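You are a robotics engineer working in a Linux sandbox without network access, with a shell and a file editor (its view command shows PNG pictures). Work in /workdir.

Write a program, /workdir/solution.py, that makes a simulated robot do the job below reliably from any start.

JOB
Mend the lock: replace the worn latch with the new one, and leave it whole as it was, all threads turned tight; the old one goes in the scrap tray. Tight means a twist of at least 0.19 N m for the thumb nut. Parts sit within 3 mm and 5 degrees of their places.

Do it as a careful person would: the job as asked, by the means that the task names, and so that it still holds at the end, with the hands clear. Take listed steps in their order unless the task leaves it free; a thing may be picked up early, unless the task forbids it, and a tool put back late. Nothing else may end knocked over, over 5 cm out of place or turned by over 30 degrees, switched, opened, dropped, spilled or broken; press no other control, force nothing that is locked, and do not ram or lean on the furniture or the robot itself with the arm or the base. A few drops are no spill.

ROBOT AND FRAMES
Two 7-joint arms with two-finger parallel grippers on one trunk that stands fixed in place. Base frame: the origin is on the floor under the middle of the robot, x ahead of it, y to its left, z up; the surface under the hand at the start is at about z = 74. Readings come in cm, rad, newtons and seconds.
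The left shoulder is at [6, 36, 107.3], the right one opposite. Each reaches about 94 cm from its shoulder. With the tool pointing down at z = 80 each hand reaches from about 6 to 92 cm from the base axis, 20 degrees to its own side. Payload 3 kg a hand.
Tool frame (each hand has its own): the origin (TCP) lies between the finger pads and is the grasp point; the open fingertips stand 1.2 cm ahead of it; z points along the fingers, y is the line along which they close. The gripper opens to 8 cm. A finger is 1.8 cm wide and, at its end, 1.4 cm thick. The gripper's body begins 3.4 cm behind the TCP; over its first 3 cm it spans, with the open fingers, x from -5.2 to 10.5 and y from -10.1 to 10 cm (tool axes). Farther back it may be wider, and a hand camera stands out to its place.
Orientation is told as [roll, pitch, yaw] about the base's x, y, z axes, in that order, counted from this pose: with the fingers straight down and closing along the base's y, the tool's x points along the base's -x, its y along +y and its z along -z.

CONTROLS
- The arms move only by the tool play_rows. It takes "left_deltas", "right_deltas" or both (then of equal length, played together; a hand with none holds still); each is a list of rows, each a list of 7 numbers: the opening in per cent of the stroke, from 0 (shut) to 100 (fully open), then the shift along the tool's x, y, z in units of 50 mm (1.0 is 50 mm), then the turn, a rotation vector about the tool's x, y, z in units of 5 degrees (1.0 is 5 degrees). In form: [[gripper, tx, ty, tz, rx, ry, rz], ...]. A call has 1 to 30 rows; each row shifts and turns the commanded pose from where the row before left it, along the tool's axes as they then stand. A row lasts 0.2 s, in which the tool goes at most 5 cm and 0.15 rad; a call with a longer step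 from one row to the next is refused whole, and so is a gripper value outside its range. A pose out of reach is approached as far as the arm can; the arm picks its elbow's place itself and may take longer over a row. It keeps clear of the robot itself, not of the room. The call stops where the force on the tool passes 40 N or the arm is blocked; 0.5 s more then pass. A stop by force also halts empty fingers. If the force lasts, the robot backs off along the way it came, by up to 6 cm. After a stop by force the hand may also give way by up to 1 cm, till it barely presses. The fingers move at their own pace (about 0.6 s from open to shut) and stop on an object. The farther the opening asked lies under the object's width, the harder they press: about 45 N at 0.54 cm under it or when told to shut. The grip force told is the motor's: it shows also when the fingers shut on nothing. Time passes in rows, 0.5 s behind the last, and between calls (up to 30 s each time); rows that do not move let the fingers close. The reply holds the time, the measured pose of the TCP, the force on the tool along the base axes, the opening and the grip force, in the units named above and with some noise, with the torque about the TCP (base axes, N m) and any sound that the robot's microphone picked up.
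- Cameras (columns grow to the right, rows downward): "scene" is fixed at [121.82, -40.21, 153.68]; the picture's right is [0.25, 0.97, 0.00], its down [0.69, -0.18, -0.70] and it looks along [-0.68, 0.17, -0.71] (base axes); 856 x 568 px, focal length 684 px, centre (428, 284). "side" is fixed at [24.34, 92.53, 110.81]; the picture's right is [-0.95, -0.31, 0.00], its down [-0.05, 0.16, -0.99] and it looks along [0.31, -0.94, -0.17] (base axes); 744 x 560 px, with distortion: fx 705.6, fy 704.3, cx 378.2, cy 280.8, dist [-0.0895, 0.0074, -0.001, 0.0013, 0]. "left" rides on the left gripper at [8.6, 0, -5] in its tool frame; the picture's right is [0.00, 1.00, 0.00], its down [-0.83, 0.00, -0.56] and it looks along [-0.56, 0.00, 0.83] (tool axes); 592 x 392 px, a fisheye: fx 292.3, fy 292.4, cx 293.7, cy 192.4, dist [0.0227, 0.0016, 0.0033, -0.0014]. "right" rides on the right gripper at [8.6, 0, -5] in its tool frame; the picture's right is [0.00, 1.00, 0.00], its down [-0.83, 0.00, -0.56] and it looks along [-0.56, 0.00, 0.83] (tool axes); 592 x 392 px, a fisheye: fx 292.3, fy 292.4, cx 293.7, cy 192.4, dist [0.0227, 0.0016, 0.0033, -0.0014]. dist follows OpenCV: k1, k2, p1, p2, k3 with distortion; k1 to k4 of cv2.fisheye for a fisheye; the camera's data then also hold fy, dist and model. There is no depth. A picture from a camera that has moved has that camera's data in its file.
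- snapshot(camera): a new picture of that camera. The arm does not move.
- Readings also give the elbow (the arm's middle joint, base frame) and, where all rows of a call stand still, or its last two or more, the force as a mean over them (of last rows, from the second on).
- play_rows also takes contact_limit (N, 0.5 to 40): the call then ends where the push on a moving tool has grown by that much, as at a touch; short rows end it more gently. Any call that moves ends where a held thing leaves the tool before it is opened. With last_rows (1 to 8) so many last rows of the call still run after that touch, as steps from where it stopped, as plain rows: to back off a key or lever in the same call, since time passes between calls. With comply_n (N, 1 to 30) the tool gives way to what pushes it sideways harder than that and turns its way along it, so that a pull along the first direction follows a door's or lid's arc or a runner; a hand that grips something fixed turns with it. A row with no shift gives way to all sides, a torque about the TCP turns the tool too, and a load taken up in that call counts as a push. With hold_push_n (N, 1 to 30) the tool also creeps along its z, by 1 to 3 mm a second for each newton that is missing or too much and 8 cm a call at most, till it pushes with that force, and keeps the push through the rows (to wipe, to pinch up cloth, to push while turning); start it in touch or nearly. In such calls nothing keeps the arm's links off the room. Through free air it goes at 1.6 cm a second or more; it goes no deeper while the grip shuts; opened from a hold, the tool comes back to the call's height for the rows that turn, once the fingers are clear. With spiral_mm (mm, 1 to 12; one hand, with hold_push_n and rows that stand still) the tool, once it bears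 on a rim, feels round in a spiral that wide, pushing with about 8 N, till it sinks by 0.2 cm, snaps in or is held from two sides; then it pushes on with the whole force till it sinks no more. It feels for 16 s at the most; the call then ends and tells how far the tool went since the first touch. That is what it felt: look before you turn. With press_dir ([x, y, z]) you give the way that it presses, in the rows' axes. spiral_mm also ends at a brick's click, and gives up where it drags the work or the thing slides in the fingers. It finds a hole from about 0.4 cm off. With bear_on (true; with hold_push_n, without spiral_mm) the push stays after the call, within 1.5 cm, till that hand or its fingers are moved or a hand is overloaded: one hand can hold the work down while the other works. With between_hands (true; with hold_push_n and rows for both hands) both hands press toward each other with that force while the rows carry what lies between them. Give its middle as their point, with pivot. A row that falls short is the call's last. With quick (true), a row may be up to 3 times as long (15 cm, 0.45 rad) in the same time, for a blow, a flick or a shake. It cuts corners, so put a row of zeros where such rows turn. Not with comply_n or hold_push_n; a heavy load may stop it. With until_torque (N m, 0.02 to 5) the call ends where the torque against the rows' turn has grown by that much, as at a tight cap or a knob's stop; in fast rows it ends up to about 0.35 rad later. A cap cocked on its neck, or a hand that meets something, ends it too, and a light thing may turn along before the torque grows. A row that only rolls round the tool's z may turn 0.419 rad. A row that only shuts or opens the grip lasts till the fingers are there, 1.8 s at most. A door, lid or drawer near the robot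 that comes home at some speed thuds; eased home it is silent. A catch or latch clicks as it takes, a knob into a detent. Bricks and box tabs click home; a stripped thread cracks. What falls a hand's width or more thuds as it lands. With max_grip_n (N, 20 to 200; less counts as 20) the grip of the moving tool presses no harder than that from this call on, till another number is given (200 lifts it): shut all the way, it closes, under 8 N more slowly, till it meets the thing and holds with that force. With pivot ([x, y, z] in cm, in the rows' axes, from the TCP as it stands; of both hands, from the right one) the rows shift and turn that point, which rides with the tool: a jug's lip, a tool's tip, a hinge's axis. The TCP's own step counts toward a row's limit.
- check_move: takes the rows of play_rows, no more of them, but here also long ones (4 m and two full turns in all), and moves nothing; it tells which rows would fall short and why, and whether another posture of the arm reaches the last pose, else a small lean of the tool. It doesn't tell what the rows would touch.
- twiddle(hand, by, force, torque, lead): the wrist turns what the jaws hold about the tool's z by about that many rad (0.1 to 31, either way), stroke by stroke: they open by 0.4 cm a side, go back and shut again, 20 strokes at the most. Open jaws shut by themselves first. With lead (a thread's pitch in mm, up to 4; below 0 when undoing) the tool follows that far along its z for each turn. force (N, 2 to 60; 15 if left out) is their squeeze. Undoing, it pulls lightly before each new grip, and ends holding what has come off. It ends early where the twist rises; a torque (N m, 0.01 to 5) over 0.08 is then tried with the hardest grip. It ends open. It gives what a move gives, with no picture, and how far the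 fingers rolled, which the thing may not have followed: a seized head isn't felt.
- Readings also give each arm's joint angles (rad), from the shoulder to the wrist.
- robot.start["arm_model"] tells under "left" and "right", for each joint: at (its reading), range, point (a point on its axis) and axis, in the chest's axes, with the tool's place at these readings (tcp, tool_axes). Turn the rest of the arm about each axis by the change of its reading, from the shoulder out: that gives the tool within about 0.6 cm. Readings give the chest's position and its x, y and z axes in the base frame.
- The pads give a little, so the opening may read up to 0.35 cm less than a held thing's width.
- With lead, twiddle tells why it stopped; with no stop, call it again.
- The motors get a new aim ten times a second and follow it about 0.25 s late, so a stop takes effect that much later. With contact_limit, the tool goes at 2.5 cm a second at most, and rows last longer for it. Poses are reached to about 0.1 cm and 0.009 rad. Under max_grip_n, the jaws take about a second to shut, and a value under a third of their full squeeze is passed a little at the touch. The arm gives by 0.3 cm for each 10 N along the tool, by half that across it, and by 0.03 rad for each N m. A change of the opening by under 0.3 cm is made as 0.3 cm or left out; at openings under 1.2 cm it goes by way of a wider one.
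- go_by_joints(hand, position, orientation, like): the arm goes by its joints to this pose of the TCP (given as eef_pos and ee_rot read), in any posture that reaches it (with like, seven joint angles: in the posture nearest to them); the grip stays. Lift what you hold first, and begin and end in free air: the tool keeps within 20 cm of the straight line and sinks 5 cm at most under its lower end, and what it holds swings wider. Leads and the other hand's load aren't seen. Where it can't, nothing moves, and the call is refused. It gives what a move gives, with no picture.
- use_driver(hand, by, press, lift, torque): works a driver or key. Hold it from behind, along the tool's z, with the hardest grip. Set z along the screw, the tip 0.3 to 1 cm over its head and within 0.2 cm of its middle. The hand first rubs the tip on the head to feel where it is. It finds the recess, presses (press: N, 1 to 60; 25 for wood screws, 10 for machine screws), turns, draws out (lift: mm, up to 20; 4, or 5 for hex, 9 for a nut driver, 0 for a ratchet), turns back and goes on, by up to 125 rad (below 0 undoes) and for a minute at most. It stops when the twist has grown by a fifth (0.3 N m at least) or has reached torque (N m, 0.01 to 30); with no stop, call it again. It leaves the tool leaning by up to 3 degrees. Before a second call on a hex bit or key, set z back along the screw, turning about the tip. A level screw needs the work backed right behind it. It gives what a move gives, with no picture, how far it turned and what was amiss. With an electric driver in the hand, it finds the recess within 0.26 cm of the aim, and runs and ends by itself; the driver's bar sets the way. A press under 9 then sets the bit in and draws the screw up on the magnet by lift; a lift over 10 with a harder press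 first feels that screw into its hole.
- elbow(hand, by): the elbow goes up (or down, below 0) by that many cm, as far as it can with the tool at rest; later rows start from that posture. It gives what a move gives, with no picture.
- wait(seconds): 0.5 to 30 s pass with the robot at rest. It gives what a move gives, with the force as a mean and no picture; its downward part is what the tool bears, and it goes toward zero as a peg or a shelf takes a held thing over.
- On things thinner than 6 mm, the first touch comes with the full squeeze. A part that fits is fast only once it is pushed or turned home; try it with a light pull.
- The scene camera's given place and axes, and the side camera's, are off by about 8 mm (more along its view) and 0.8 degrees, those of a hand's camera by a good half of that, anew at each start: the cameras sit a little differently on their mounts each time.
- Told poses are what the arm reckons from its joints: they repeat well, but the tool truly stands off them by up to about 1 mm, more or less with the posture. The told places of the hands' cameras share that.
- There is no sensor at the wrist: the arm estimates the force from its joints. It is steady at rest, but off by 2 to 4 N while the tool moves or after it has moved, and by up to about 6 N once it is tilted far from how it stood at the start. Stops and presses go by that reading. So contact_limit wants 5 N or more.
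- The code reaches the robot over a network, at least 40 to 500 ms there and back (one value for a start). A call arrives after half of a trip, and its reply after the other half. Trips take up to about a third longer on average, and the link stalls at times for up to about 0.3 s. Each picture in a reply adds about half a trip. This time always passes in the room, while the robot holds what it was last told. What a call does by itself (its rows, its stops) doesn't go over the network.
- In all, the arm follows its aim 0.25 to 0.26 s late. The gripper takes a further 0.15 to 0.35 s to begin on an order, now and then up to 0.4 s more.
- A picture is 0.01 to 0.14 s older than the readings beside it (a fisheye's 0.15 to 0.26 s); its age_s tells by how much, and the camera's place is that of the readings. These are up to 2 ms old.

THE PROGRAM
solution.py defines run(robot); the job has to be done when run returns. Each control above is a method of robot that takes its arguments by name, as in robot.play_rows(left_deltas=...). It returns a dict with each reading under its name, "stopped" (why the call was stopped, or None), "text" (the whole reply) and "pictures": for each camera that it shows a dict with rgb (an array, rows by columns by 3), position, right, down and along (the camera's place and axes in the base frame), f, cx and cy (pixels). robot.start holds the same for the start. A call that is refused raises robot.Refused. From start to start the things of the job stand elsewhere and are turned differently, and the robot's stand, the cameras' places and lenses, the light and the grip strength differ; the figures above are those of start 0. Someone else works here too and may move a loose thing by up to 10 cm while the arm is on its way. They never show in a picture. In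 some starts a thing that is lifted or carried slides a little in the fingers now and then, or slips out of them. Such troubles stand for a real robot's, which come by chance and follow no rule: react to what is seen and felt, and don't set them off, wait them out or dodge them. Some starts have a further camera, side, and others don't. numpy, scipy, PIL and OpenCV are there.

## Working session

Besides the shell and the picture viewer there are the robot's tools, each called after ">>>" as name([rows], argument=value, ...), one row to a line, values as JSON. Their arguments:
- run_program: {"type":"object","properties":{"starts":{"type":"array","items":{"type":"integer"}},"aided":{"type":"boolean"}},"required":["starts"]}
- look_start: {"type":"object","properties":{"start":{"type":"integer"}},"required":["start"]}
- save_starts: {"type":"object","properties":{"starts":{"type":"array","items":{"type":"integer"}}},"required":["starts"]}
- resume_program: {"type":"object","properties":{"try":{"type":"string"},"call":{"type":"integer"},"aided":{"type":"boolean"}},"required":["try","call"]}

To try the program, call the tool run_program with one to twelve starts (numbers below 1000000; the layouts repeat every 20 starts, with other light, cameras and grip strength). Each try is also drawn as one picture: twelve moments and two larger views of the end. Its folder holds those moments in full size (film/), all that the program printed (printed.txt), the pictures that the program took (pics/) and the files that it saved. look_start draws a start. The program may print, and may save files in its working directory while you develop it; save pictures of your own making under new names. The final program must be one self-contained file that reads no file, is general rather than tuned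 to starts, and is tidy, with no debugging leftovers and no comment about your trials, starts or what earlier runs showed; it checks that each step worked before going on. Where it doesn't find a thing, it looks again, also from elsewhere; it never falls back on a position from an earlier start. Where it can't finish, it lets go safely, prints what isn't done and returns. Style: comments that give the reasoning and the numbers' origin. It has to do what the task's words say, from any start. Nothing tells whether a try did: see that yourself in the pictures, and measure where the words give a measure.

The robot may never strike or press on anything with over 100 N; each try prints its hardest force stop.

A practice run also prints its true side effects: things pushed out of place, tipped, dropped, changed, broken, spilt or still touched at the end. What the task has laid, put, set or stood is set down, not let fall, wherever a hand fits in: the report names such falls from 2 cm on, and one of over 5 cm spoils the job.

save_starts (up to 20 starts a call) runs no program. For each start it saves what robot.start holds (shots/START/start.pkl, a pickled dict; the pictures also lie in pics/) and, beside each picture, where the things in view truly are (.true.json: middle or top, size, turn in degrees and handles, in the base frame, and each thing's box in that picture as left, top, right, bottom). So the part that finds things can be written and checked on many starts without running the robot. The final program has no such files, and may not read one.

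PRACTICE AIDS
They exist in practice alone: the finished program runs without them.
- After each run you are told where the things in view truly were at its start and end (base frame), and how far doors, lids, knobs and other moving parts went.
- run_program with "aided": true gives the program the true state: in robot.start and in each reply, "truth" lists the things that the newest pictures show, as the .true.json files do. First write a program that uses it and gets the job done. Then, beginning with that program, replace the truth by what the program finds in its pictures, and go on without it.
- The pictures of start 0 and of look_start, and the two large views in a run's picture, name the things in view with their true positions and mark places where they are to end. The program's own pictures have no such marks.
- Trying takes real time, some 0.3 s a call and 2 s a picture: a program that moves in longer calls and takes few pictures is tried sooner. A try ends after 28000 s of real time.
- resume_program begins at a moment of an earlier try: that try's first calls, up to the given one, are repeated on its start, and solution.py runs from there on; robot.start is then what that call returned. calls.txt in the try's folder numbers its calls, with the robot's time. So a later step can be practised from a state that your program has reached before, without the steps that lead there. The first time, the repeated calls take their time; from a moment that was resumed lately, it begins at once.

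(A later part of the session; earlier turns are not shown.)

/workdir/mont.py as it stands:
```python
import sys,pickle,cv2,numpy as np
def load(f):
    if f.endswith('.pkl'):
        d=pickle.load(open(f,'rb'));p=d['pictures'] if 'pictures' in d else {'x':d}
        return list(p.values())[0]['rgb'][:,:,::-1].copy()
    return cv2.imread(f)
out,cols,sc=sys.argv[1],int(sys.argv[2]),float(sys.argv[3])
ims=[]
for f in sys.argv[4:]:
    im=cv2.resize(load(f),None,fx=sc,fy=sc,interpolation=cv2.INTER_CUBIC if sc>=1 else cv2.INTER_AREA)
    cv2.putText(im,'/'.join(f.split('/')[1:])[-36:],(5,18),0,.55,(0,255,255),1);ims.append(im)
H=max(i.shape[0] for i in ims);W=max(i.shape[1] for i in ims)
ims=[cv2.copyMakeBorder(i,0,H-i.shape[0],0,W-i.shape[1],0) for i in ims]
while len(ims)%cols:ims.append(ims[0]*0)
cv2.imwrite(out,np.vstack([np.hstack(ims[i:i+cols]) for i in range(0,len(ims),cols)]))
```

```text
left 4.9 [-0.05 -0.04  0.05] j7 est 0.49 [0.283, -0.501, 0.194, 2.592, 0.108, 1.045, 0.398] [-2.21, 36.7, 138.89]
left 7.7 [ 0.07  0.13 -0.06] j7 est 0.30 [0.178, 0.19, 0.129, 1.855, -0.026, 1.098, 0.314] [19.6, 32.5, 136.79]
left 10.6 [ 0.08 -0.09  0.11] j7 est 1.50 [0.562, 0.511, 0.141, 1.752, -0.084, 0.885, 1.555] [24.49, 23.0, 130.78]
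left 14.4 [ 0.    0.02 -0.07] j7 est 0.01 [0.353, 0.539, 0.38, 1.758, -0.251, 0.892, 0.161] [26.31, 25.19, 130.5]
left 18.2 [0.03 0.02 0.02] j7 est -1.50 [0.141, 0.602, 0.632, 1.747, -0.429, 0.932, -1.244] [28.51, 27.89, 129.59]
left 21.9 [0.01 0.03 0.03] j7 est -3.00 [-0.056, 0.724, 0.888, 1.728, -0.653, 1.014, -2.62] [31.21, 31.0, 127.5]
left 26.3 [0.03 0.01 0.07] j7 est -1.00 [-0.199, 0.082, 0.731, 2.332, -0.075, 0.749, -0.944] [15.61, 32.29, 138.31]
left 29.4 [-0.02 -0.05 -0.06] j7 est -0.00 [-0.115, 0.457, 0.415, 1.894, -0.244, 0.845, 0.155] [26.99, 35.09, 132.29]
left 32.6 [-0.02  0.05 -0.13] j7 est -0.40 [-0.499, -0.55, 0.096, 2.641, 0.07, 1.052, -0.456] [-1.99, 30.8, 138.51]
right 35.4 [ 0.04 -0.06 -0.04] j7 est 0.49 [0.241, -0.503, 0.23, 2.592, 0.127, 1.045, 0.38] [-2.4, -36.08, 138.9]
right 38.1 [-0.01  0.06  0.04] j7 est 0.30 [0.136, 0.188, 0.176, 1.857, -0.037, 1.1, 0.328] [19.59, -32.71, 136.81]
right 41.1 [-0.08 -0.03 -0.01] j7 est 1.49 [0.407, 0.407, 0.12, 2.03, -0.073, 0.712, 1.543] [24.02, -27.2, 133.1]
right 44.9 [-0.02  0.04 -0.03] j7 est 0.01 [0.178, 0.431, 0.356, 2.03, -0.229, 0.714, 0.161] [25.4, -29.62, 132.81]
right 48.7 [0.04 0.06 0.  ] j7 est -1.50 [-0.061, 0.494, 0.609, 2.011, -0.401, 0.759, -1.236] [27.2, -32.61, 131.9]
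right 52.5 [ 0.01 -0.08 -0.01] j7 est -3.00 [-0.291, 0.6, 0.859, 2.0, -0.621, 0.824, -2.601] [29.19, -36.39, 130.32]
right 56.5 [-0.05  0.03  0.03] j7 est -1.00 [0.569, 0.932, 0.483, 1.29, -0.449, 1.028, -0.787] [29.0, -16.68, 120.29]
right 60.5 [ 0.03 -0.05 -0.04] j7 est -2.64 [0.438, 1.105, 0.703, 1.255, -0.742, 1.037, -2.309] [31.9, -17.99, 115.9]
right 65.4 [0.   0.03 0.03] j7 est 0.01 [0.663, 0.869, 0.344, 1.293, -0.305, 1.031, 0.154] [27.18, -15.8, 121.81]
right 69.4 [ 0.32  0.04 -0.22] j7 est 0.09 [0.016, 0.34, 0.08, 2.162, -0.035, 0.642, 0.119] [24.29, -34.99, 134.41]

start 11: the program ran to its end; ended at 67 s after 37 calls; force stops 0; side effects: none; picture: runs/013_start11/film.png
truly, at the start (base frame, cm): new latch middle [54.7, 17.0, 74.8], turned 31.0 degrees; lock cover middle [64.0, -6.0, 79.0], turned -90.0 degrees; thumb nut middle [63.6, -2.6, 79.2], turned -90.0 degrees; thumb nut middle [60.2, -12.0, 79.2], turned -90.0 degrees; worn latch middle [66.2, -2.8, 77.0], turned -90.0 degrees; lock scrap top [77.8, 15.3, 74.4], turned -101.0 degrees; scrap tray middle [77.8, 15.3, 75.5], turned -101.0 degrees; cover rest middle [67.0, -30.5, 74.6], turned -90.0 degrees
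truly, at the end (base frame, cm): new latch middle [54.7, 17.0, 74.8], turned 31.0 degrees; lock cover middle [64.0, -6.0, 79.0], turned -90.0 degrees; thumb nut middle [63.6, -2.6, 79.2], turned -90.0 degrees; thumb nut middle [60.2, -12.0, 79.2], turned -90.0 degrees; worn latch middle [66.2, -2.8, 77.0], turned -90.0 degrees; lock scrap top [77.8, 15.3, 74.4], turned -101.0 degrees; cover rest middle [67.0, -30.5, 74.6], turned -90.0 degrees; leaflet middle [93.8, -20.1, 87.3], turned -93.0 degrees
aw': -101.0, 'tilt': 0, 'foot_top_z': [74.0, 77.0]}, {'name': 'cover rest', 'centre': [67.0, -30.5, 74.6], 'size': [12.0, 12.0, 1.2], 'yaw': -90.0, 'tilt': 0, 'foot_top_z': [74.0, 75.2]}], 'pictures': {}}
right 2.0 [-0.01  0.01 -0.09] j7 est -0.39 [-0.126, -0.565, -0.251, 2.637, -0.15, 1.061, -0.269] [-4.4, -36.8, 138.29]
left 4.1 [-0.06  0.02  0.02] j7 est 0.49 [0.297, -0.501, 0.182, 2.594, 0.099, 1.044, 0.403] [-2.11, 36.9, 138.9]
left 6.8 [ 0.02  0.06 -0.04] j7 est 0.30 [0.19, 0.188, 0.117, 1.855, -0.024, 1.1, 0.314] [19.5, 32.4, 136.82]
left 9.5 [ 0.11 -0.03  0.07] j7 est 1.50 [0.567, 0.627, 0.093, 1.557, -0.065, 0.962, 1.536] [26.81, 21.8, 128.1]
left 13.1 [ 0.01  0.   -0.01] j7 est 0.00 [0.368, 0.651, 0.34, 1.562, -0.253, 0.97, 0.145] [28.59, 24.29, 127.7]
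left 16.7 [ 0.    0.01 -0.03] j7 est -1.49 [0.176, 0.714, 0.586, 1.552, -0.442, 1.011, -1.251] [30.7, 26.99, 126.7]
left 20.3 [0.02 0.   0.  ] j7 est -3.00 [0.007, 0.824, 0.836, 1.529, -0.665, 1.093, -2.646] [32.9, 29.69, 124.69]
left 24.4 [0.06 0.01 0.03] j7 est -1.00 [-0.183, 0.082, 0.717, 2.335, -0.08, 0.744, -0.942] [15.6, 32.3, 138.3]
left 27.4 [-0.06 -0.05 -0.23] j7 est -0.00 [-0.009, 0.63, 0.377, 1.611, -0.265, 0.958, 0.152] [30.9, 33.19, 128.29]
left 30.6 [-0.06 -0.03 -0.03] j7 est -0.39 [-0.445, -0.553, 0.051, 2.641, 0.035, 1.054, -0.422] [-2.5, 31.5, 138.49]
right 33.3 [-0.04 -0.08  0.  ] j7 est 0.49 [0.199, -0.51, 0.271, 2.592, 0.15, 1.051, 0.361] [-2.8, -35.5, 138.8]
right 36.0 [ 0.02 -0.02  0.03] j7 est 0.30 [0.091, 0.188, 0.222, 1.859, -0.044, 1.094, 0.328] [19.61, -32.9, 136.79]
right 39.1 [0.02 0.05 0.  ] j7 est 1.50 [0.38, 0.522, 0.115, 1.841, -0.087, 0.787, 1.56] [26.91, -26.7, 130.61]
right 42.7 [0.01 0.06 0.03] j7 est -0.00 [0.148, 0.55, 0.368, 1.84, -0.267, 0.799, 0.166] [28.38, -29.7, 130.2]
right 46.3 [0.04 0.01 0.02] j7 est -1.50 [-0.094, 0.627, 0.641, 1.826, -0.483, 0.85, -1.201] [30.19, -33.32, 129.01]
right 49.9 [ 0.04 -0.06  0.  ] j7 est -3.00 [-0.295, 0.754, 0.892, 1.806, -0.723, 0.942, -2.562] [32.18, -37.2, 126.79]
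right 53.6 [-0.03  0.    0.05] j7 est -1.00 [0.4, 0.867, 0.562, 1.45, -0.508, 0.97, -0.738] [30.61, -20.8, 122.4]
right 57.9 [-0.09 -0.02  0.04] j7 est -2.86 [0.253, 1.07, 0.792, 1.408, -0.831, 1.014, -2.454] [34.09, -22.71, 117.39]
right 63.0 [-0.07 -0.01 -0.07] j7 est 0.01 [0.52, 0.787, 0.4, 1.459, -0.339, 0.963, 0.185] [28.49, -19.39, 124.22]
right 66.3 [0.13 0.02 0.04] j7 est 0.09 [-0.08, 0.454, 0.178, 1.977, -0.117, 0.719, 0.164] [27.2, -36.3, 132.18]

start 13: the program ran to its end; ended at 62 s after 37 calls; force stops 0; side effects: none; picture: runs/013_start13/film.png
truly, at the start (base frame, cm): new latch middle [39.7, -4.3, 74.8], turned -129.0 degrees; lock cover middle [59.0, -11.0, 79.0], turned -90.0 degrees; thumb nut middle [58.6, -7.6, 79.2], turned -90.0 degrees; thumb nut middle [55.2, -17.0, 79.2], turned -90.0 degrees; worn latch middle [61.2, -7.8, 77.0], turned -90.0 degrees; lock scrap top [58.5, 17.9, 74.4], turned 109.0 degrees; scrap tray middle [58.5, 17.9, 75.5], turned 109.0 degrees; cover rest middle [62.0, -35.5, 74.6], turned -90.0 degrees
truly, at the end (base frame, cm): new latch middle [39.7, -4.3, 74.8], turned -129.0 degrees; lock cover middle [59.0, -11.0, 79.0], turned -90.0 degrees; thumb nut middle [58.6, -7.6, 79.2], turned -90.0 degrees; thumb nut middle [55.2, -17.0, 79.2], turned -90.0 degrees; worn latch middle [61.2, -7.8, 77.0], turned -90.0 degrees; lock scrap top [58.5, 17.9, 74.4], turned 109.0 degrees; cover rest middle [62.0, -35.5, 74.6], turned -90.0 degrees; leaflet middle [91.9, -22.3, 87.3], turned -103.0 degrees
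'foot_top_z': [74.0, 77.0]}, {'name': 'cover rest', 'centre': [62.0, -35.5, 74.6], 'size': [12.0, 12.0, 1.2], 'yaw': -90.0, 'tilt': 0, 'foot_top_z': [74.0, 75.2]}], 'pictures': {}}
right 3.0 [ 0.07 -0.01 -0.02] j7 est -0.39 [-0.106, -0.565, -0.267, 2.635, -0.162, 1.063, -0.253] [-4.39, -37.11, 138.19]
left 5.2 [-0.01 -0.01 -0.02] j7 est 0.49 [0.33, -0.496, 0.15, 2.592, 0.082, 1.04, 0.419] [-1.81, 37.4, 139.01]
left 7.8 [ 0.03  0.02 -0.07] j7 est 0.30 [0.225, 0.188, 0.08, 1.857, -0.017, 1.098, 0.311] [19.5, 32.21, 136.8]
left 10.7 [ 0.   -0.03  0.02] j7 est 1.50 [0.654, 0.604, 0.108, 1.599, -0.077, 0.944, 1.546] [25.11, 20.2, 128.59]
left 14.2 [-0.01 -0.04  0.08] j7 est -0.00 [0.45, 0.634, 0.36, 1.592, -0.26, 0.963, 0.145] [27.19, 22.51, 128.2]
left 17.8 [-0.05 -0.08 -0.07] j7 est -1.50 [0.257, 0.7, 0.606, 1.583, -0.45, 1.0, -1.244] [29.5, 25.0, 127.11]
left 21.3 [0.07 0.09 0.04] j7 est -3.00 [0.089, 0.801, 0.838, 1.569, -0.649, 1.07, -2.642] [31.9, 27.5, 125.28]
left 25.4 [ 0.07 -0.01  0.09] j7 est -1.00 [-0.168, 0.08, 0.703, 2.334, -0.084, 0.747, -0.937] [15.59, 32.21, 138.32]
left 28.3 [ 0.    0.   -0.05] j7 est -0.00 [-0.173, 0.106, 0.539, 2.391, -0.077, 0.661, 0.051] [16.99, 33.58, 138.0]
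left 31.0 [-0.07 -0.11  0.09] j7 est -0.39 [-0.489, -0.562, 0.094, 2.644, 0.058, 1.051, -0.443] [-2.41, 30.72, 138.39]
right 33.9 [-0.08  0.04 -0.02] j7 est 0.49 [0.218, -0.508, 0.255, 2.592, 0.143, 1.049, 0.372] [-2.6, -35.81, 138.81]
right 37.1 [-0.07 -0.11  0.  ] j7 est 0.30 [0.11, 0.187, 0.202, 1.861, -0.042, 1.1, 0.33] [19.61, -32.8, 136.78]
right 40.1 [ 0.    0.02 -0.01] j7 est 1.50 [0.328, 0.353, 0.12, 2.119, -0.072, 0.675, 1.55] [23.31, -29.0, 134.11]
right 43.6 [-0.01 -0.03 -0.03] j7 est 0.00 [0.098, 0.368, 0.351, 2.126, -0.192, 0.667, 0.129] [24.29, -31.39, 134.0]
right 47.1 [ 0.04  0.05 -0.02] j7 est -1.50 [-0.129, 0.424, 0.588, 2.101, -0.356, 0.721, -1.258] [25.7, -34.0, 133.31]
right 50.6 [-0.01 -0.03  0.02] j7 est -3.00 [-0.394, 0.529, 0.864, 2.096, -0.585, 0.77, -2.609] [27.41, -38.11, 131.9]
right 54.6 [-0.04 -0.05  0.07] j7 est -1.00 [-0.007, 0.201, 0.721, 2.522, -0.291, 0.485, -0.796] [18.41, -30.59, 137.0]
right 57.3 [ 0.01  0.05 -0.03] j7 est -0.14 [0.267, 0.33, 0.426, 2.498, -0.393, 0.367, 0.15] [21.8, -28.11, 134.82]
right 58.6 [-0.03 -0.01 -0.06] j7 est 0.01 [0.175, 0.115, 0.564, 2.529, -0.11, 0.515, 0.08] [15.59, -29.81, 137.92]
right 61.5 [ 0.11 -0.01  0.09] j7 est 0.01 [-0.157, 0.325, 0.166, 2.183, -0.098, 0.639, 0.077] [23.8, -37.42, 134.7]

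start 14: the program ran to its end; ended at 60 s after 37 calls; force stops 0; side effects: none; picture: runs/013_start14/film.png
truly, at the start (base frame, cm): new latch middle [46.4, 5.9, 74.8], turned -18.0 degrees; lock cover middle [69.0, -11.0, 79.0], turned -90.0 degrees; thumb nut middle [68.6, -7.6, 79.2], turned -90.0 degrees; thumb nut middle [65.2, -17.0, 79.2], turned -90.0 degrees; worn latch middle [71.2, -7.8, 77.0], turned -90.0 degrees; lock scrap top [75.5, 23.5, 74.4], turned 121.0 degrees; cover rest middle [72.0, -35.5, 74.6], turned -90.0 degrees; scrap tray middle [75.5, 23.5, 75.5], turned 121.0 degrees; leaflet middle [90.8, -26.0, 87.3], turned -87.0 degrees
truly, at the end (base frame, cm): new latch middle [54.2, 6.3, 74.8], turned -21.0 degrees; lock cover middle [69.0, -11.0, 79.0], turned -90.0 degrees; thumb nut middle [68.6, -7.6, 79.2], turned -90.0 degrees; thumb nut middle [65.2, -17.0, 79.2], turned -90.0 degrees; worn latch middle [71.2, -7.8, 77.0], turned -90.0 degrees; lock scrap top [75.5, 23.5, 74.4], turned 121.0 degrees; cover rest middle [72.0, -35.5, 74.6], turned -90.0 degrees; leaflet middle [90.8, -26.0, 87.3], turned -87.0 degrees
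top_z': [74.0, 77.0]}, {'name': 'leaflet', 'centre': [90.8, -26.0, 87.3], 'size': [42.0, 19.3, 26.5], 'yaw': -87.0, 'tilt': 0, 'foot_top_z': [74.0, 100.5]}], 'pictures': {}}
right 2.1 [-0.06 -0.04  0.02] j7 est -0.39 [-0.14, -0.569, -0.239, 2.639, -0.143, 1.061, -0.274] [-4.51, -36.51, 138.2]
left 4.3 [-0.06  0.09 -0.02] j7 est 0.49 [0.276, -0.503, 0.197, 2.594, 0.11, 1.044, 0.394] [-2.3, 36.7, 138.9]
left 6.6 [ 0.08 -0.1   0.01] j7 est 0.30 [0.173, 0.192, 0.138, 1.852, -0.03, 1.1, 0.321] [19.58, 32.52, 136.8]
left 9.3 [-0.11  0.02  0.06] j7 est 1.50 [0.593, 0.799, 0.093, 1.262, -0.075, 1.086, 1.536] [29.11, 19.49, 123.5]
left 12.6 [ 0.11  0.02 -0.15] j7 est 0.00 [0.431, 0.833, 0.332, 1.25, -0.272, 1.101, 0.129] [30.91, 21.62, 122.79]
left 15.9 [-0.03  0.01 -0.03] j7 est -1.50 [0.288, 0.88, 0.557, 1.248, -0.471, 1.138, -1.286] [32.4, 23.59, 122.01]
left 19.2 [-0.07  0.01  0.02] j7 est -3.00 [0.157, 0.972, 0.792, 1.225, -0.679, 1.213, -2.702] [34.09, 25.61, 120.3]
left 23.1 [ 0.   -0.1  -0.06] j7 est -0.99 [-0.164, 0.084, 0.7, 2.334, -0.082, 0.744, -0.935] [15.7, 32.19, 138.3]
left 26.4 [ 0.    0.05 -0.1 ] j7 est 0.00 [-0.127, 0.497, 0.356, 1.817, -0.22, 0.869, 0.14] [28.11, 35.9, 131.39]
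left 29.1 [ 0.08  0.06 -0.11] j7 est -0.40 [-0.485, -0.548, 0.086, 2.637, 0.058, 1.051, -0.445] [-1.97, 31.01, 138.59]
right 31.7 [-0.05 -0.04  0.08] j7 est 0.49 [0.187, -0.513, 0.283, 2.59, 0.157, 1.052, 0.356] [-2.89, -35.31, 138.7]
right 34.0 [ 0.07 -0.02 -0.01] j7 est 0.30 [0.079, 0.194, 0.237, 1.854, -0.051, 1.1, 0.335] [19.79, -33.0, 136.8]
right 36.7 [-0.04  0.04 -0.03] j7 est 1.50 [0.312, 0.583, 0.08, 1.733, -0.059, 0.831, 1.536] [28.91, -27.92, 129.11]
right 40.1 [ 0.   -0.06 -0.02] j7 est 0.00 [0.093, 0.609, 0.33, 1.731, -0.257, 0.841, 0.161] [30.11, -31.11, 128.8]
right 43.4 [-0.03  0.05 -0.01] j7 est -1.50 [-0.141, 0.684, 0.607, 1.716, -0.482, 0.894, -1.211] [31.6, -34.91, 127.5]
right 46.7 [ 0.04  0.01 -0.1 ] j7 est -3.00 [-0.328, 0.806, 0.855, 1.695, -0.714, 0.981, -2.595] [33.11, -38.7, 125.3]
right 50.2 [-0.01 -0.03  0.09] j7 est -1.00 [0.148, 0.517, 0.661, 2.084, -0.496, 0.695, -0.667] [26.32, -27.78, 131.59]
right 53.0 [-0.02  0.   -0.02] j7 est -2.03 [0.04, 0.712, 0.759, 2.042, -0.771, 0.696, -1.527] [30.89, -29.3, 127.31]
right 56.7 [ 0.02 -0.01  0.03] j7 est 0.00 [0.309, 0.424, 0.503, 2.093, -0.316, 0.698, 0.215] [23.5, -26.29, 133.11]
right 59.9 [-0.07 -0.07 -0.07] j7 est 0.01 [-0.173, 0.576, 0.199, 1.775, -0.154, 0.808, 0.103] [29.91, -38.49, 129.4]

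start 18: the program ran to its end; ended at 62 s after 37 calls; force stops 0; side effects: none; picture: runs/013_start18/film.png
truly, at the start (base frame, cm): new latch middle [36.2, 1.8, 74.8], turned 162.0 degrees; lock cover middle [59.0, -11.0, 79.0], turned -90.0 degrees; thumb nut middle [58.6, -7.6, 79.2], turned -90.0 degrees; thumb nut middle [55.2, -17.0, 79.2], turned -90.0 degrees; worn latch middle [61.2, -7.8, 77.0], turned -90.0 degrees; lock scrap top [61.4, 25.1, 74.4], turned 155.0 degrees; cover rest middle [62.0, -35.5, 74.6], turned -90.0 degrees; scrap tray middle [61.4, 25.1, 75.5], turned 155.0 degrees
truly, at the end (base frame, cm): new latch middle [36.2, 1.8, 74.8], turned 162.0 degrees; lock cover middle [59.0, -11.0, 79.0], turned -90.0 degrees; thumb nut middle [58.6, -7.6, 79.2], turned -90.0 degrees; thumb nut middle [55.2, -17.0, 79.2], turned -90.0 degrees; worn latch middle [61.2, -7.8, 77.0], turned -90.0 degrees; lock scrap top [61.4, 25.1, 74.4], turned 155.0 degrees; cover rest middle [62.0, -35.5, 74.6], turned -90.0 degrees; leaflet middle [86.8, -27.5, 87.3], turned -97.0 degrees
 'foot_top_z': [74.0, 75.2]}, {'name': 'scrap tray', 'centre': [61.4, 25.1, 75.5], 'size': [15.0, 10.0, 3.0], 'yaw': 155.0, 'tilt': 0, 'foot_top_z': [74.0, 77.0]}], 'pictures': {}}
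right 2.0 [ 0.02 -0.02  0.05] j7 est -0.39 [-0.112, -0.567, -0.264, 2.634, -0.157, 1.065, -0.26] [-4.5, -36.99, 138.21]
left 4.2 [-0.01  0.05 -0.06] j7 est 0.49 [0.26, -0.503, 0.215, 2.594, 0.119, 1.044, 0.387] [-2.3, 36.4, 138.9]
left 6.7 [ 0.02 -0.12  0.05] j7 est 0.30 [0.155, 0.19, 0.157, 1.854, -0.033, 1.101, 0.325] [19.61, 32.6, 136.79]
left 9.5 [-0.04  0.   -0.08] j7 est 1.50 [0.607, 0.609, 0.166, 1.6, -0.115, 0.942, 1.567] [25.5, 20.8, 128.61]
left 13.0 [-0.05  0.02  0.09] j7 est 0.00 [0.408, 0.641, 0.41, 1.597, -0.298, 0.965, 0.173] [27.61, 23.09, 128.11]
left 16.4 [ 0.01  0.06 -0.06] j7 est -1.51 [0.199, 0.728, 0.681, 1.58, -0.511, 1.019, -1.22] [30.28, 25.81, 126.6]
left 19.9 [-0.02  0.    0.04] j7 est -3.00 [0.058, 0.834, 0.895, 1.56, -0.71, 1.1, -2.613] [32.5, 28.0, 124.69]
left 24.0 [ 0.    0.06 -0.13] j7 est -0.99 [-0.265, 0.089, 0.798, 2.339, -0.087, 0.737, -0.93] [15.79, 32.49, 138.3]
left 27.1 [ 0.06 -0.09  0.08] j7 est -0.01 [-0.326, 0.129, 0.543, 2.361, -0.105, 0.679, 0.066] [17.82, 35.5, 137.67]
left 29.6 [-0.08 -0.13  0.08] j7 est -0.39 [-0.576, -0.567, 0.18, 2.642, 0.108, 1.056, -0.476] [-1.71, 29.18, 138.32]
right 32.2 [-0.17  0.03  0.  ] j7 est 0.49 [0.213, -0.511, 0.262, 2.594, 0.147, 1.051, 0.37] [-2.8, -35.7, 138.81]
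right 34.8 [ 0.09  0.08 -0.01] j7 est 0.29 [0.105, 0.195, 0.211, 1.85, -0.045, 1.103, 0.325] [19.79, -32.81, 136.71]
right 37.7 [-0.06  0.01 -0.05] j7 est 1.50 [0.323, 0.353, 0.126, 2.122, -0.068, 0.67, 1.55] [23.31, -29.09, 134.1]
right 41.2 [ 0.07 -0.05 -0.05] j7 est -0.00 [0.099, 0.374, 0.351, 2.117, -0.202, 0.681, 0.136] [24.39, -31.28, 133.9]
right 44.6 [-0.01  0.08  0.  ] j7 est -1.50 [-0.134, 0.422, 0.592, 2.108, -0.36, 0.709, -1.255] [25.6, -34.01, 133.3]
right 48.1 [ 0.02 -0.06 -0.02] j7 est -3.00 [-0.4, 0.534, 0.869, 2.094, -0.592, 0.773, -2.606] [27.49, -38.19, 131.81]
right 51.7 [-0.02  0.04  0.09] j7 est -0.99 [0.124, 0.271, 0.735, 2.44, -0.358, 0.532, -0.74] [19.51, -28.78, 136.11]
right 56.2 [ 0.02  0.07 -0.03] j7 est 1.20 [0.628, 0.342, 0.237, 2.436, -0.201, 0.377, 1.346] [19.59, -23.79, 134.39]
right 58.8 [-0.04 -0.01 -0.05] j7 est 0.01 [0.37, 0.166, 0.511, 2.457, -0.159, 0.541, 0.119] [15.99, -27.8, 137.3]
right 62.1 [-0.04 -0.03  0.28] j7 est 0.01 [-0.072, 0.314, 0.08, 2.185, -0.049, 0.644, 0.044] [23.59, -36.61, 134.8]

start 19: the program ran to its end; ended at 63 s after 37 calls; force stops 0; side effects: none; picture: runs/013_start19/film.png
truly, at the start (base frame, cm): new latch middle [37.8, 6.9, 74.8], turned 173.0 degrees; lock cover middle [59.0, -11.0, 79.0], turned -90.0 degrees; thumb nut middle [58.6, -7.6, 79.2], turned -90.0 degrees; thumb nut middle [55.2, -17.0, 79.2], turned -90.0 degrees; worn latch middle [61.2, -7.8, 77.0], turned -90.0 degrees; lock scrap top [70.9, 16.2, 74.4], turned -57.0 degrees; cover rest middle [62.0, -35.5, 74.6], turned -90.0 degrees; leaflet middle [84.3, -22.4, 87.3], turned -79.0 degrees; scrap tray middle [70.9, 16.2, 75.5], turned -57.0 degrees
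truly, at the end (base frame, cm): new latch middle [37.8, 6.9, 74.8], turned 173.0 degrees; lock cover middle [59.0, -11.0, 79.0], turned -90.0 degrees; thumb nut middle [58.6, -7.6, 79.2], turned -90.0 degrees; thumb nut middle [55.2, -17.0, 79.2], turned -90.0 degrees; worn latch middle [61.2, -7.8, 77.0], turned -90.0 degrees; lock scrap top [70.9, 16.2, 74.4], turned -57.0 degrees; cover rest middle [62.0, -35.5, 74.6], turned -90.0 degrees; leaflet middle [84.3, -22.4, 87.3], turned -79.0 degrees
: [74.0, 100.5]}, {'name': 'scrap tray', 'centre': [70.9, 16.2, 75.5], 'size': [15.0, 10.0, 3.0], 'yaw': -57.0, 'tilt': 0, 'foot_top_z': [74.0, 77.0]}], 'pictures': {}}
right 2.2 [-0.09  0.05  0.01] j7 est -0.39 [-0.147, -0.569, -0.232, 2.639, -0.138, 1.061, -0.276] [-4.39, -36.4, 138.21]
left 4.3 [ 0.03  0.05 -0.05] j7 est 0.48 [0.295, -0.496, 0.182, 2.592, 0.098, 1.042, 0.401] [-2.0, 36.9, 139.01]
left 6.8 [0.03 0.07 0.06] j7 est 0.30 [0.19, 0.188, 0.117, 1.854, -0.024, 1.101, 0.314] [19.49, 32.4, 136.8]
left 9.7 [ 0.14 -0.14  0.01] j7 est 1.50 [0.632, 0.609, 0.136, 1.595, -0.094, 0.939, 1.559] [25.29, 20.5, 128.48]
left 13.2 [-0.03  0.08  0.  ] j7 est 0.00 [0.426, 0.637, 0.386, 1.595, -0.272, 0.965, 0.155] [27.5, 22.91, 128.11]
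left 16.8 [ 0.05 -0.01  0.06] j7 est -1.50 [0.244, 0.709, 0.627, 1.576, -0.473, 1.016, -1.234] [29.71, 25.11, 127.01]
left 20.3 [-0.01 -0.05 -0.12] j7 est -3.00 [0.066, 0.829, 0.88, 1.562, -0.696, 1.087, -2.621] [32.4, 27.89, 124.79]
left 24.4 [ 0.04 -0.03  0.13] j7 est -1.00 [-0.204, 0.08, 0.738, 2.334, -0.077, 0.745, -0.941] [15.59, 32.31, 138.31]
left 27.3 [-0.01  0.03 -0.12] j7 est -0.01 [-0.063, 0.436, 0.415, 1.925, -0.237, 0.834, 0.15] [26.4, 33.99, 132.7]
left 30.2 [-0.04 -0.15 -0.08] j7 est -0.39 [-0.483, -0.557, 0.087, 2.646, 0.059, 1.047, -0.44] [-2.31, 30.8, 138.49]
right 32.9 [-0.07 -0.05 -0.04] j7 est 0.49 [0.18, -0.515, 0.288, 2.594, 0.162, 1.051, 0.353] [-2.91, -35.2, 138.69]
right 35.4 [ 0.06  0.   -0.02] j7 est 0.30 [0.072, 0.194, 0.244, 1.854, -0.052, 1.101, 0.337] [19.8, -33.0, 136.79]
right 38.4 [-0.04  0.07  0.09] j7 est 1.50 [0.295, 0.353, 0.155, 2.119, -0.084, 0.679, 1.557] [23.39, -29.39, 134.11]
right 41.9 [ 0.03 -0.02 -0.1 ] j7 est 0.00 [0.075, 0.379, 0.375, 2.117, -0.222, 0.684, 0.157] [24.49, -31.61, 133.82]
right 45.4 [ 0.05 -0.06  0.06] j7 est -1.50 [-0.192, 0.436, 0.649, 2.108, -0.403, 0.714, -1.232] [25.91, -34.79, 133.18]
right 48.9 [-0.02 -0.01 -0.03] j7 est -3.00 [-0.428, 0.553, 0.901, 2.089, -0.613, 0.785, -2.595] [27.79, -38.8, 131.52]
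right 52.4 [-0.11 -0.04 -0.14] j7 est -1.00 [0.227, 0.401, 0.682, 2.267, -0.452, 0.606, -0.686] [22.6, -26.82, 133.89]
right 56.8 [0.09 0.03 0.05] j7 est 1.06 [0.653, 0.44, 0.255, 2.26, -0.241, 0.466, 1.225] [21.22, -21.79, 132.5]
right 59.3 [-0.01 -0.07  0.04] j7 est -0.00 [0.401, 0.298, 0.518, 2.278, -0.253, 0.616, 0.175] [19.19, -25.9, 135.39]
right 62.5 [-0.12 -0.02  0.1 ] j7 est 0.01 [-0.099, 0.316, 0.108, 2.192, -0.058, 0.632, 0.051] [23.6, -36.9, 134.79]
```

```bash
cd /workdir && python3 mont.py v/a.png 4 0.78 $(for s in 0 3 6 14 18; do echo runs/013_start$s/{l_o1,l_o2,r_o1,r_o2}.pkl; done); head -c 700 runs/013_start0/printed.txt
```

```text
{'stopped': None, 'text': 'right hand would fall short: row 1 (row 1: the arm is stretched; short by 28.5 cm and 0.0 rad; no clear posture reaches the last pose from here)', 'right hand would fall short': 'row 1 (row 1: the arm is stretched; short by 28.5 cm and 0.0 rad; no clear posture reaches the last pose from here)', 'truth': [{'name': 'new latch', 'centre': [52.2, -5.3, 74.8], 'size': [11.0, 2.0, 1.7], 'yaw': 44.0, 'tilt': 0, 'foot_top_z': [74.0, 75.7]}, {'name': 'lock cover', 'centre': [64.0, -21.0, 79.0], 'size': [15.0, 10.4, 2.0], 'yaw': -90.0, 'tilt': 0, 'foot_top_z': [78.0, 80.0]}, {'name': 'thumb nut', 'centre': [63.6, -17.6, 79.2], 'size': [2.6, 2.6, 1.8], 'yaw': -90.0, 'tilt': 
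```

View /workdir/v/a.png

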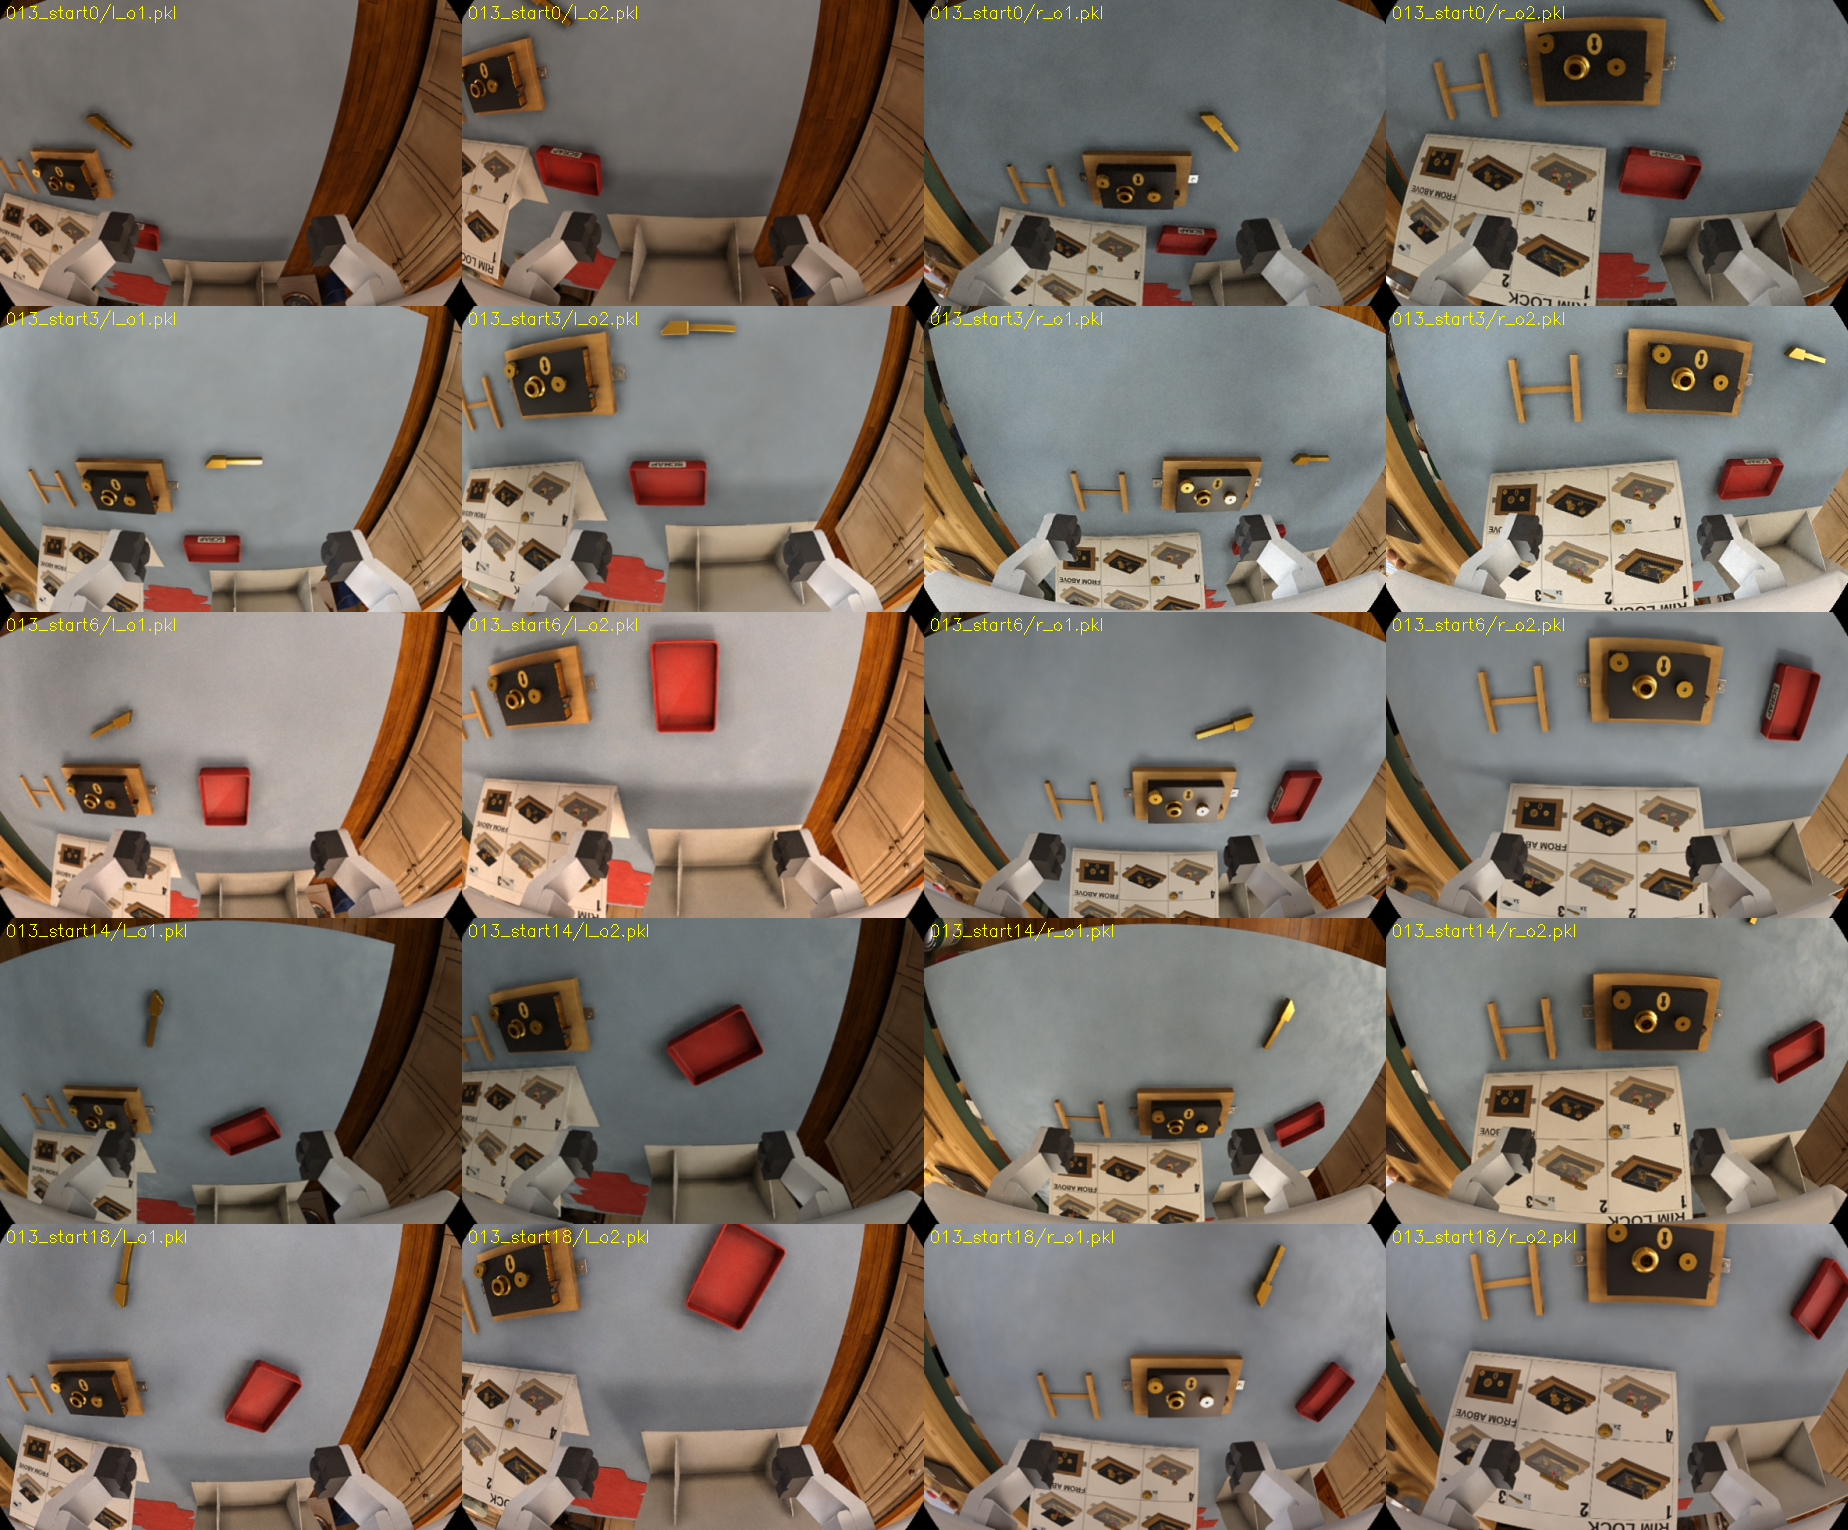

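```bash
cd /workdir && cat > t1.py <<'EOF'
import pickle,numpy as np,cv2,sys
def ramp(x,a,b): return np.clip((x-a)/(b-a),0,1)
rows=[]
for s,h in ((0,'l'),(3,'r'),(6,'l'),(14,'r'),(14,'l'),(19,'r'),(10,'r'),(1,'r')):
    L=lambda n:np.log(cv2.GaussianBlur(list(pickle.load(open(f'runs/013_start{s}/{h}_{n}.pkl','rb'))['pictures'].values())[0]['rgb'].astype(np.float32),(0,0),.8)+6)
    ref=np.median(L('o1')[20:200,100:500].reshape(-1,3),0);print(s,h,np.exp(ref))
    r=[]
    for n in (('o1','o2','n0') if h=='r' else ('o1','o2','tray')):
        q=L(n)-ref;w=q[...,0]-q[...,2];red=q[...,0]+q[...,2]-2*q[...,1]
        r.append(np.dstack([ramp(q[...,1],.35,.6)*0+ramp(w,.1,.3),ramp(w,.45,.8)*ramp(red,.45,.25),ramp(red,.25,.5)]))
    rows+=r
im=np.vstack([np.hstack(rows[i:i+6]) for i in range(0,len(rows),6)])
cv2.imwrite('v/a.png',cv2.resize(im*255,None,fx=.55,fy=.55,interpolation=cv2.INTER_AREA))
EOF
python3 t1.py
```

```text
0 l [123.17155  117.770836 113.49493 ]
3 r [137.57124 147.84676 149.59674]
6 l [182.3432  173.78929 167.9818 ]
14 r [138.54845 142.37897 138.98582]
14 l [113.762474 122.31056  123.875824]
19 r [107.073425 109.64277  113.79617 ]
10 r [144.20999 147.0169  145.00505]
1 r [125.49099 132.32298 135.73088][ WARN:0@0.317] global loadsave.cpp:1063 imwrite_ Unsupported depth image for selected encoder is fallbacked to CV_8U.
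```

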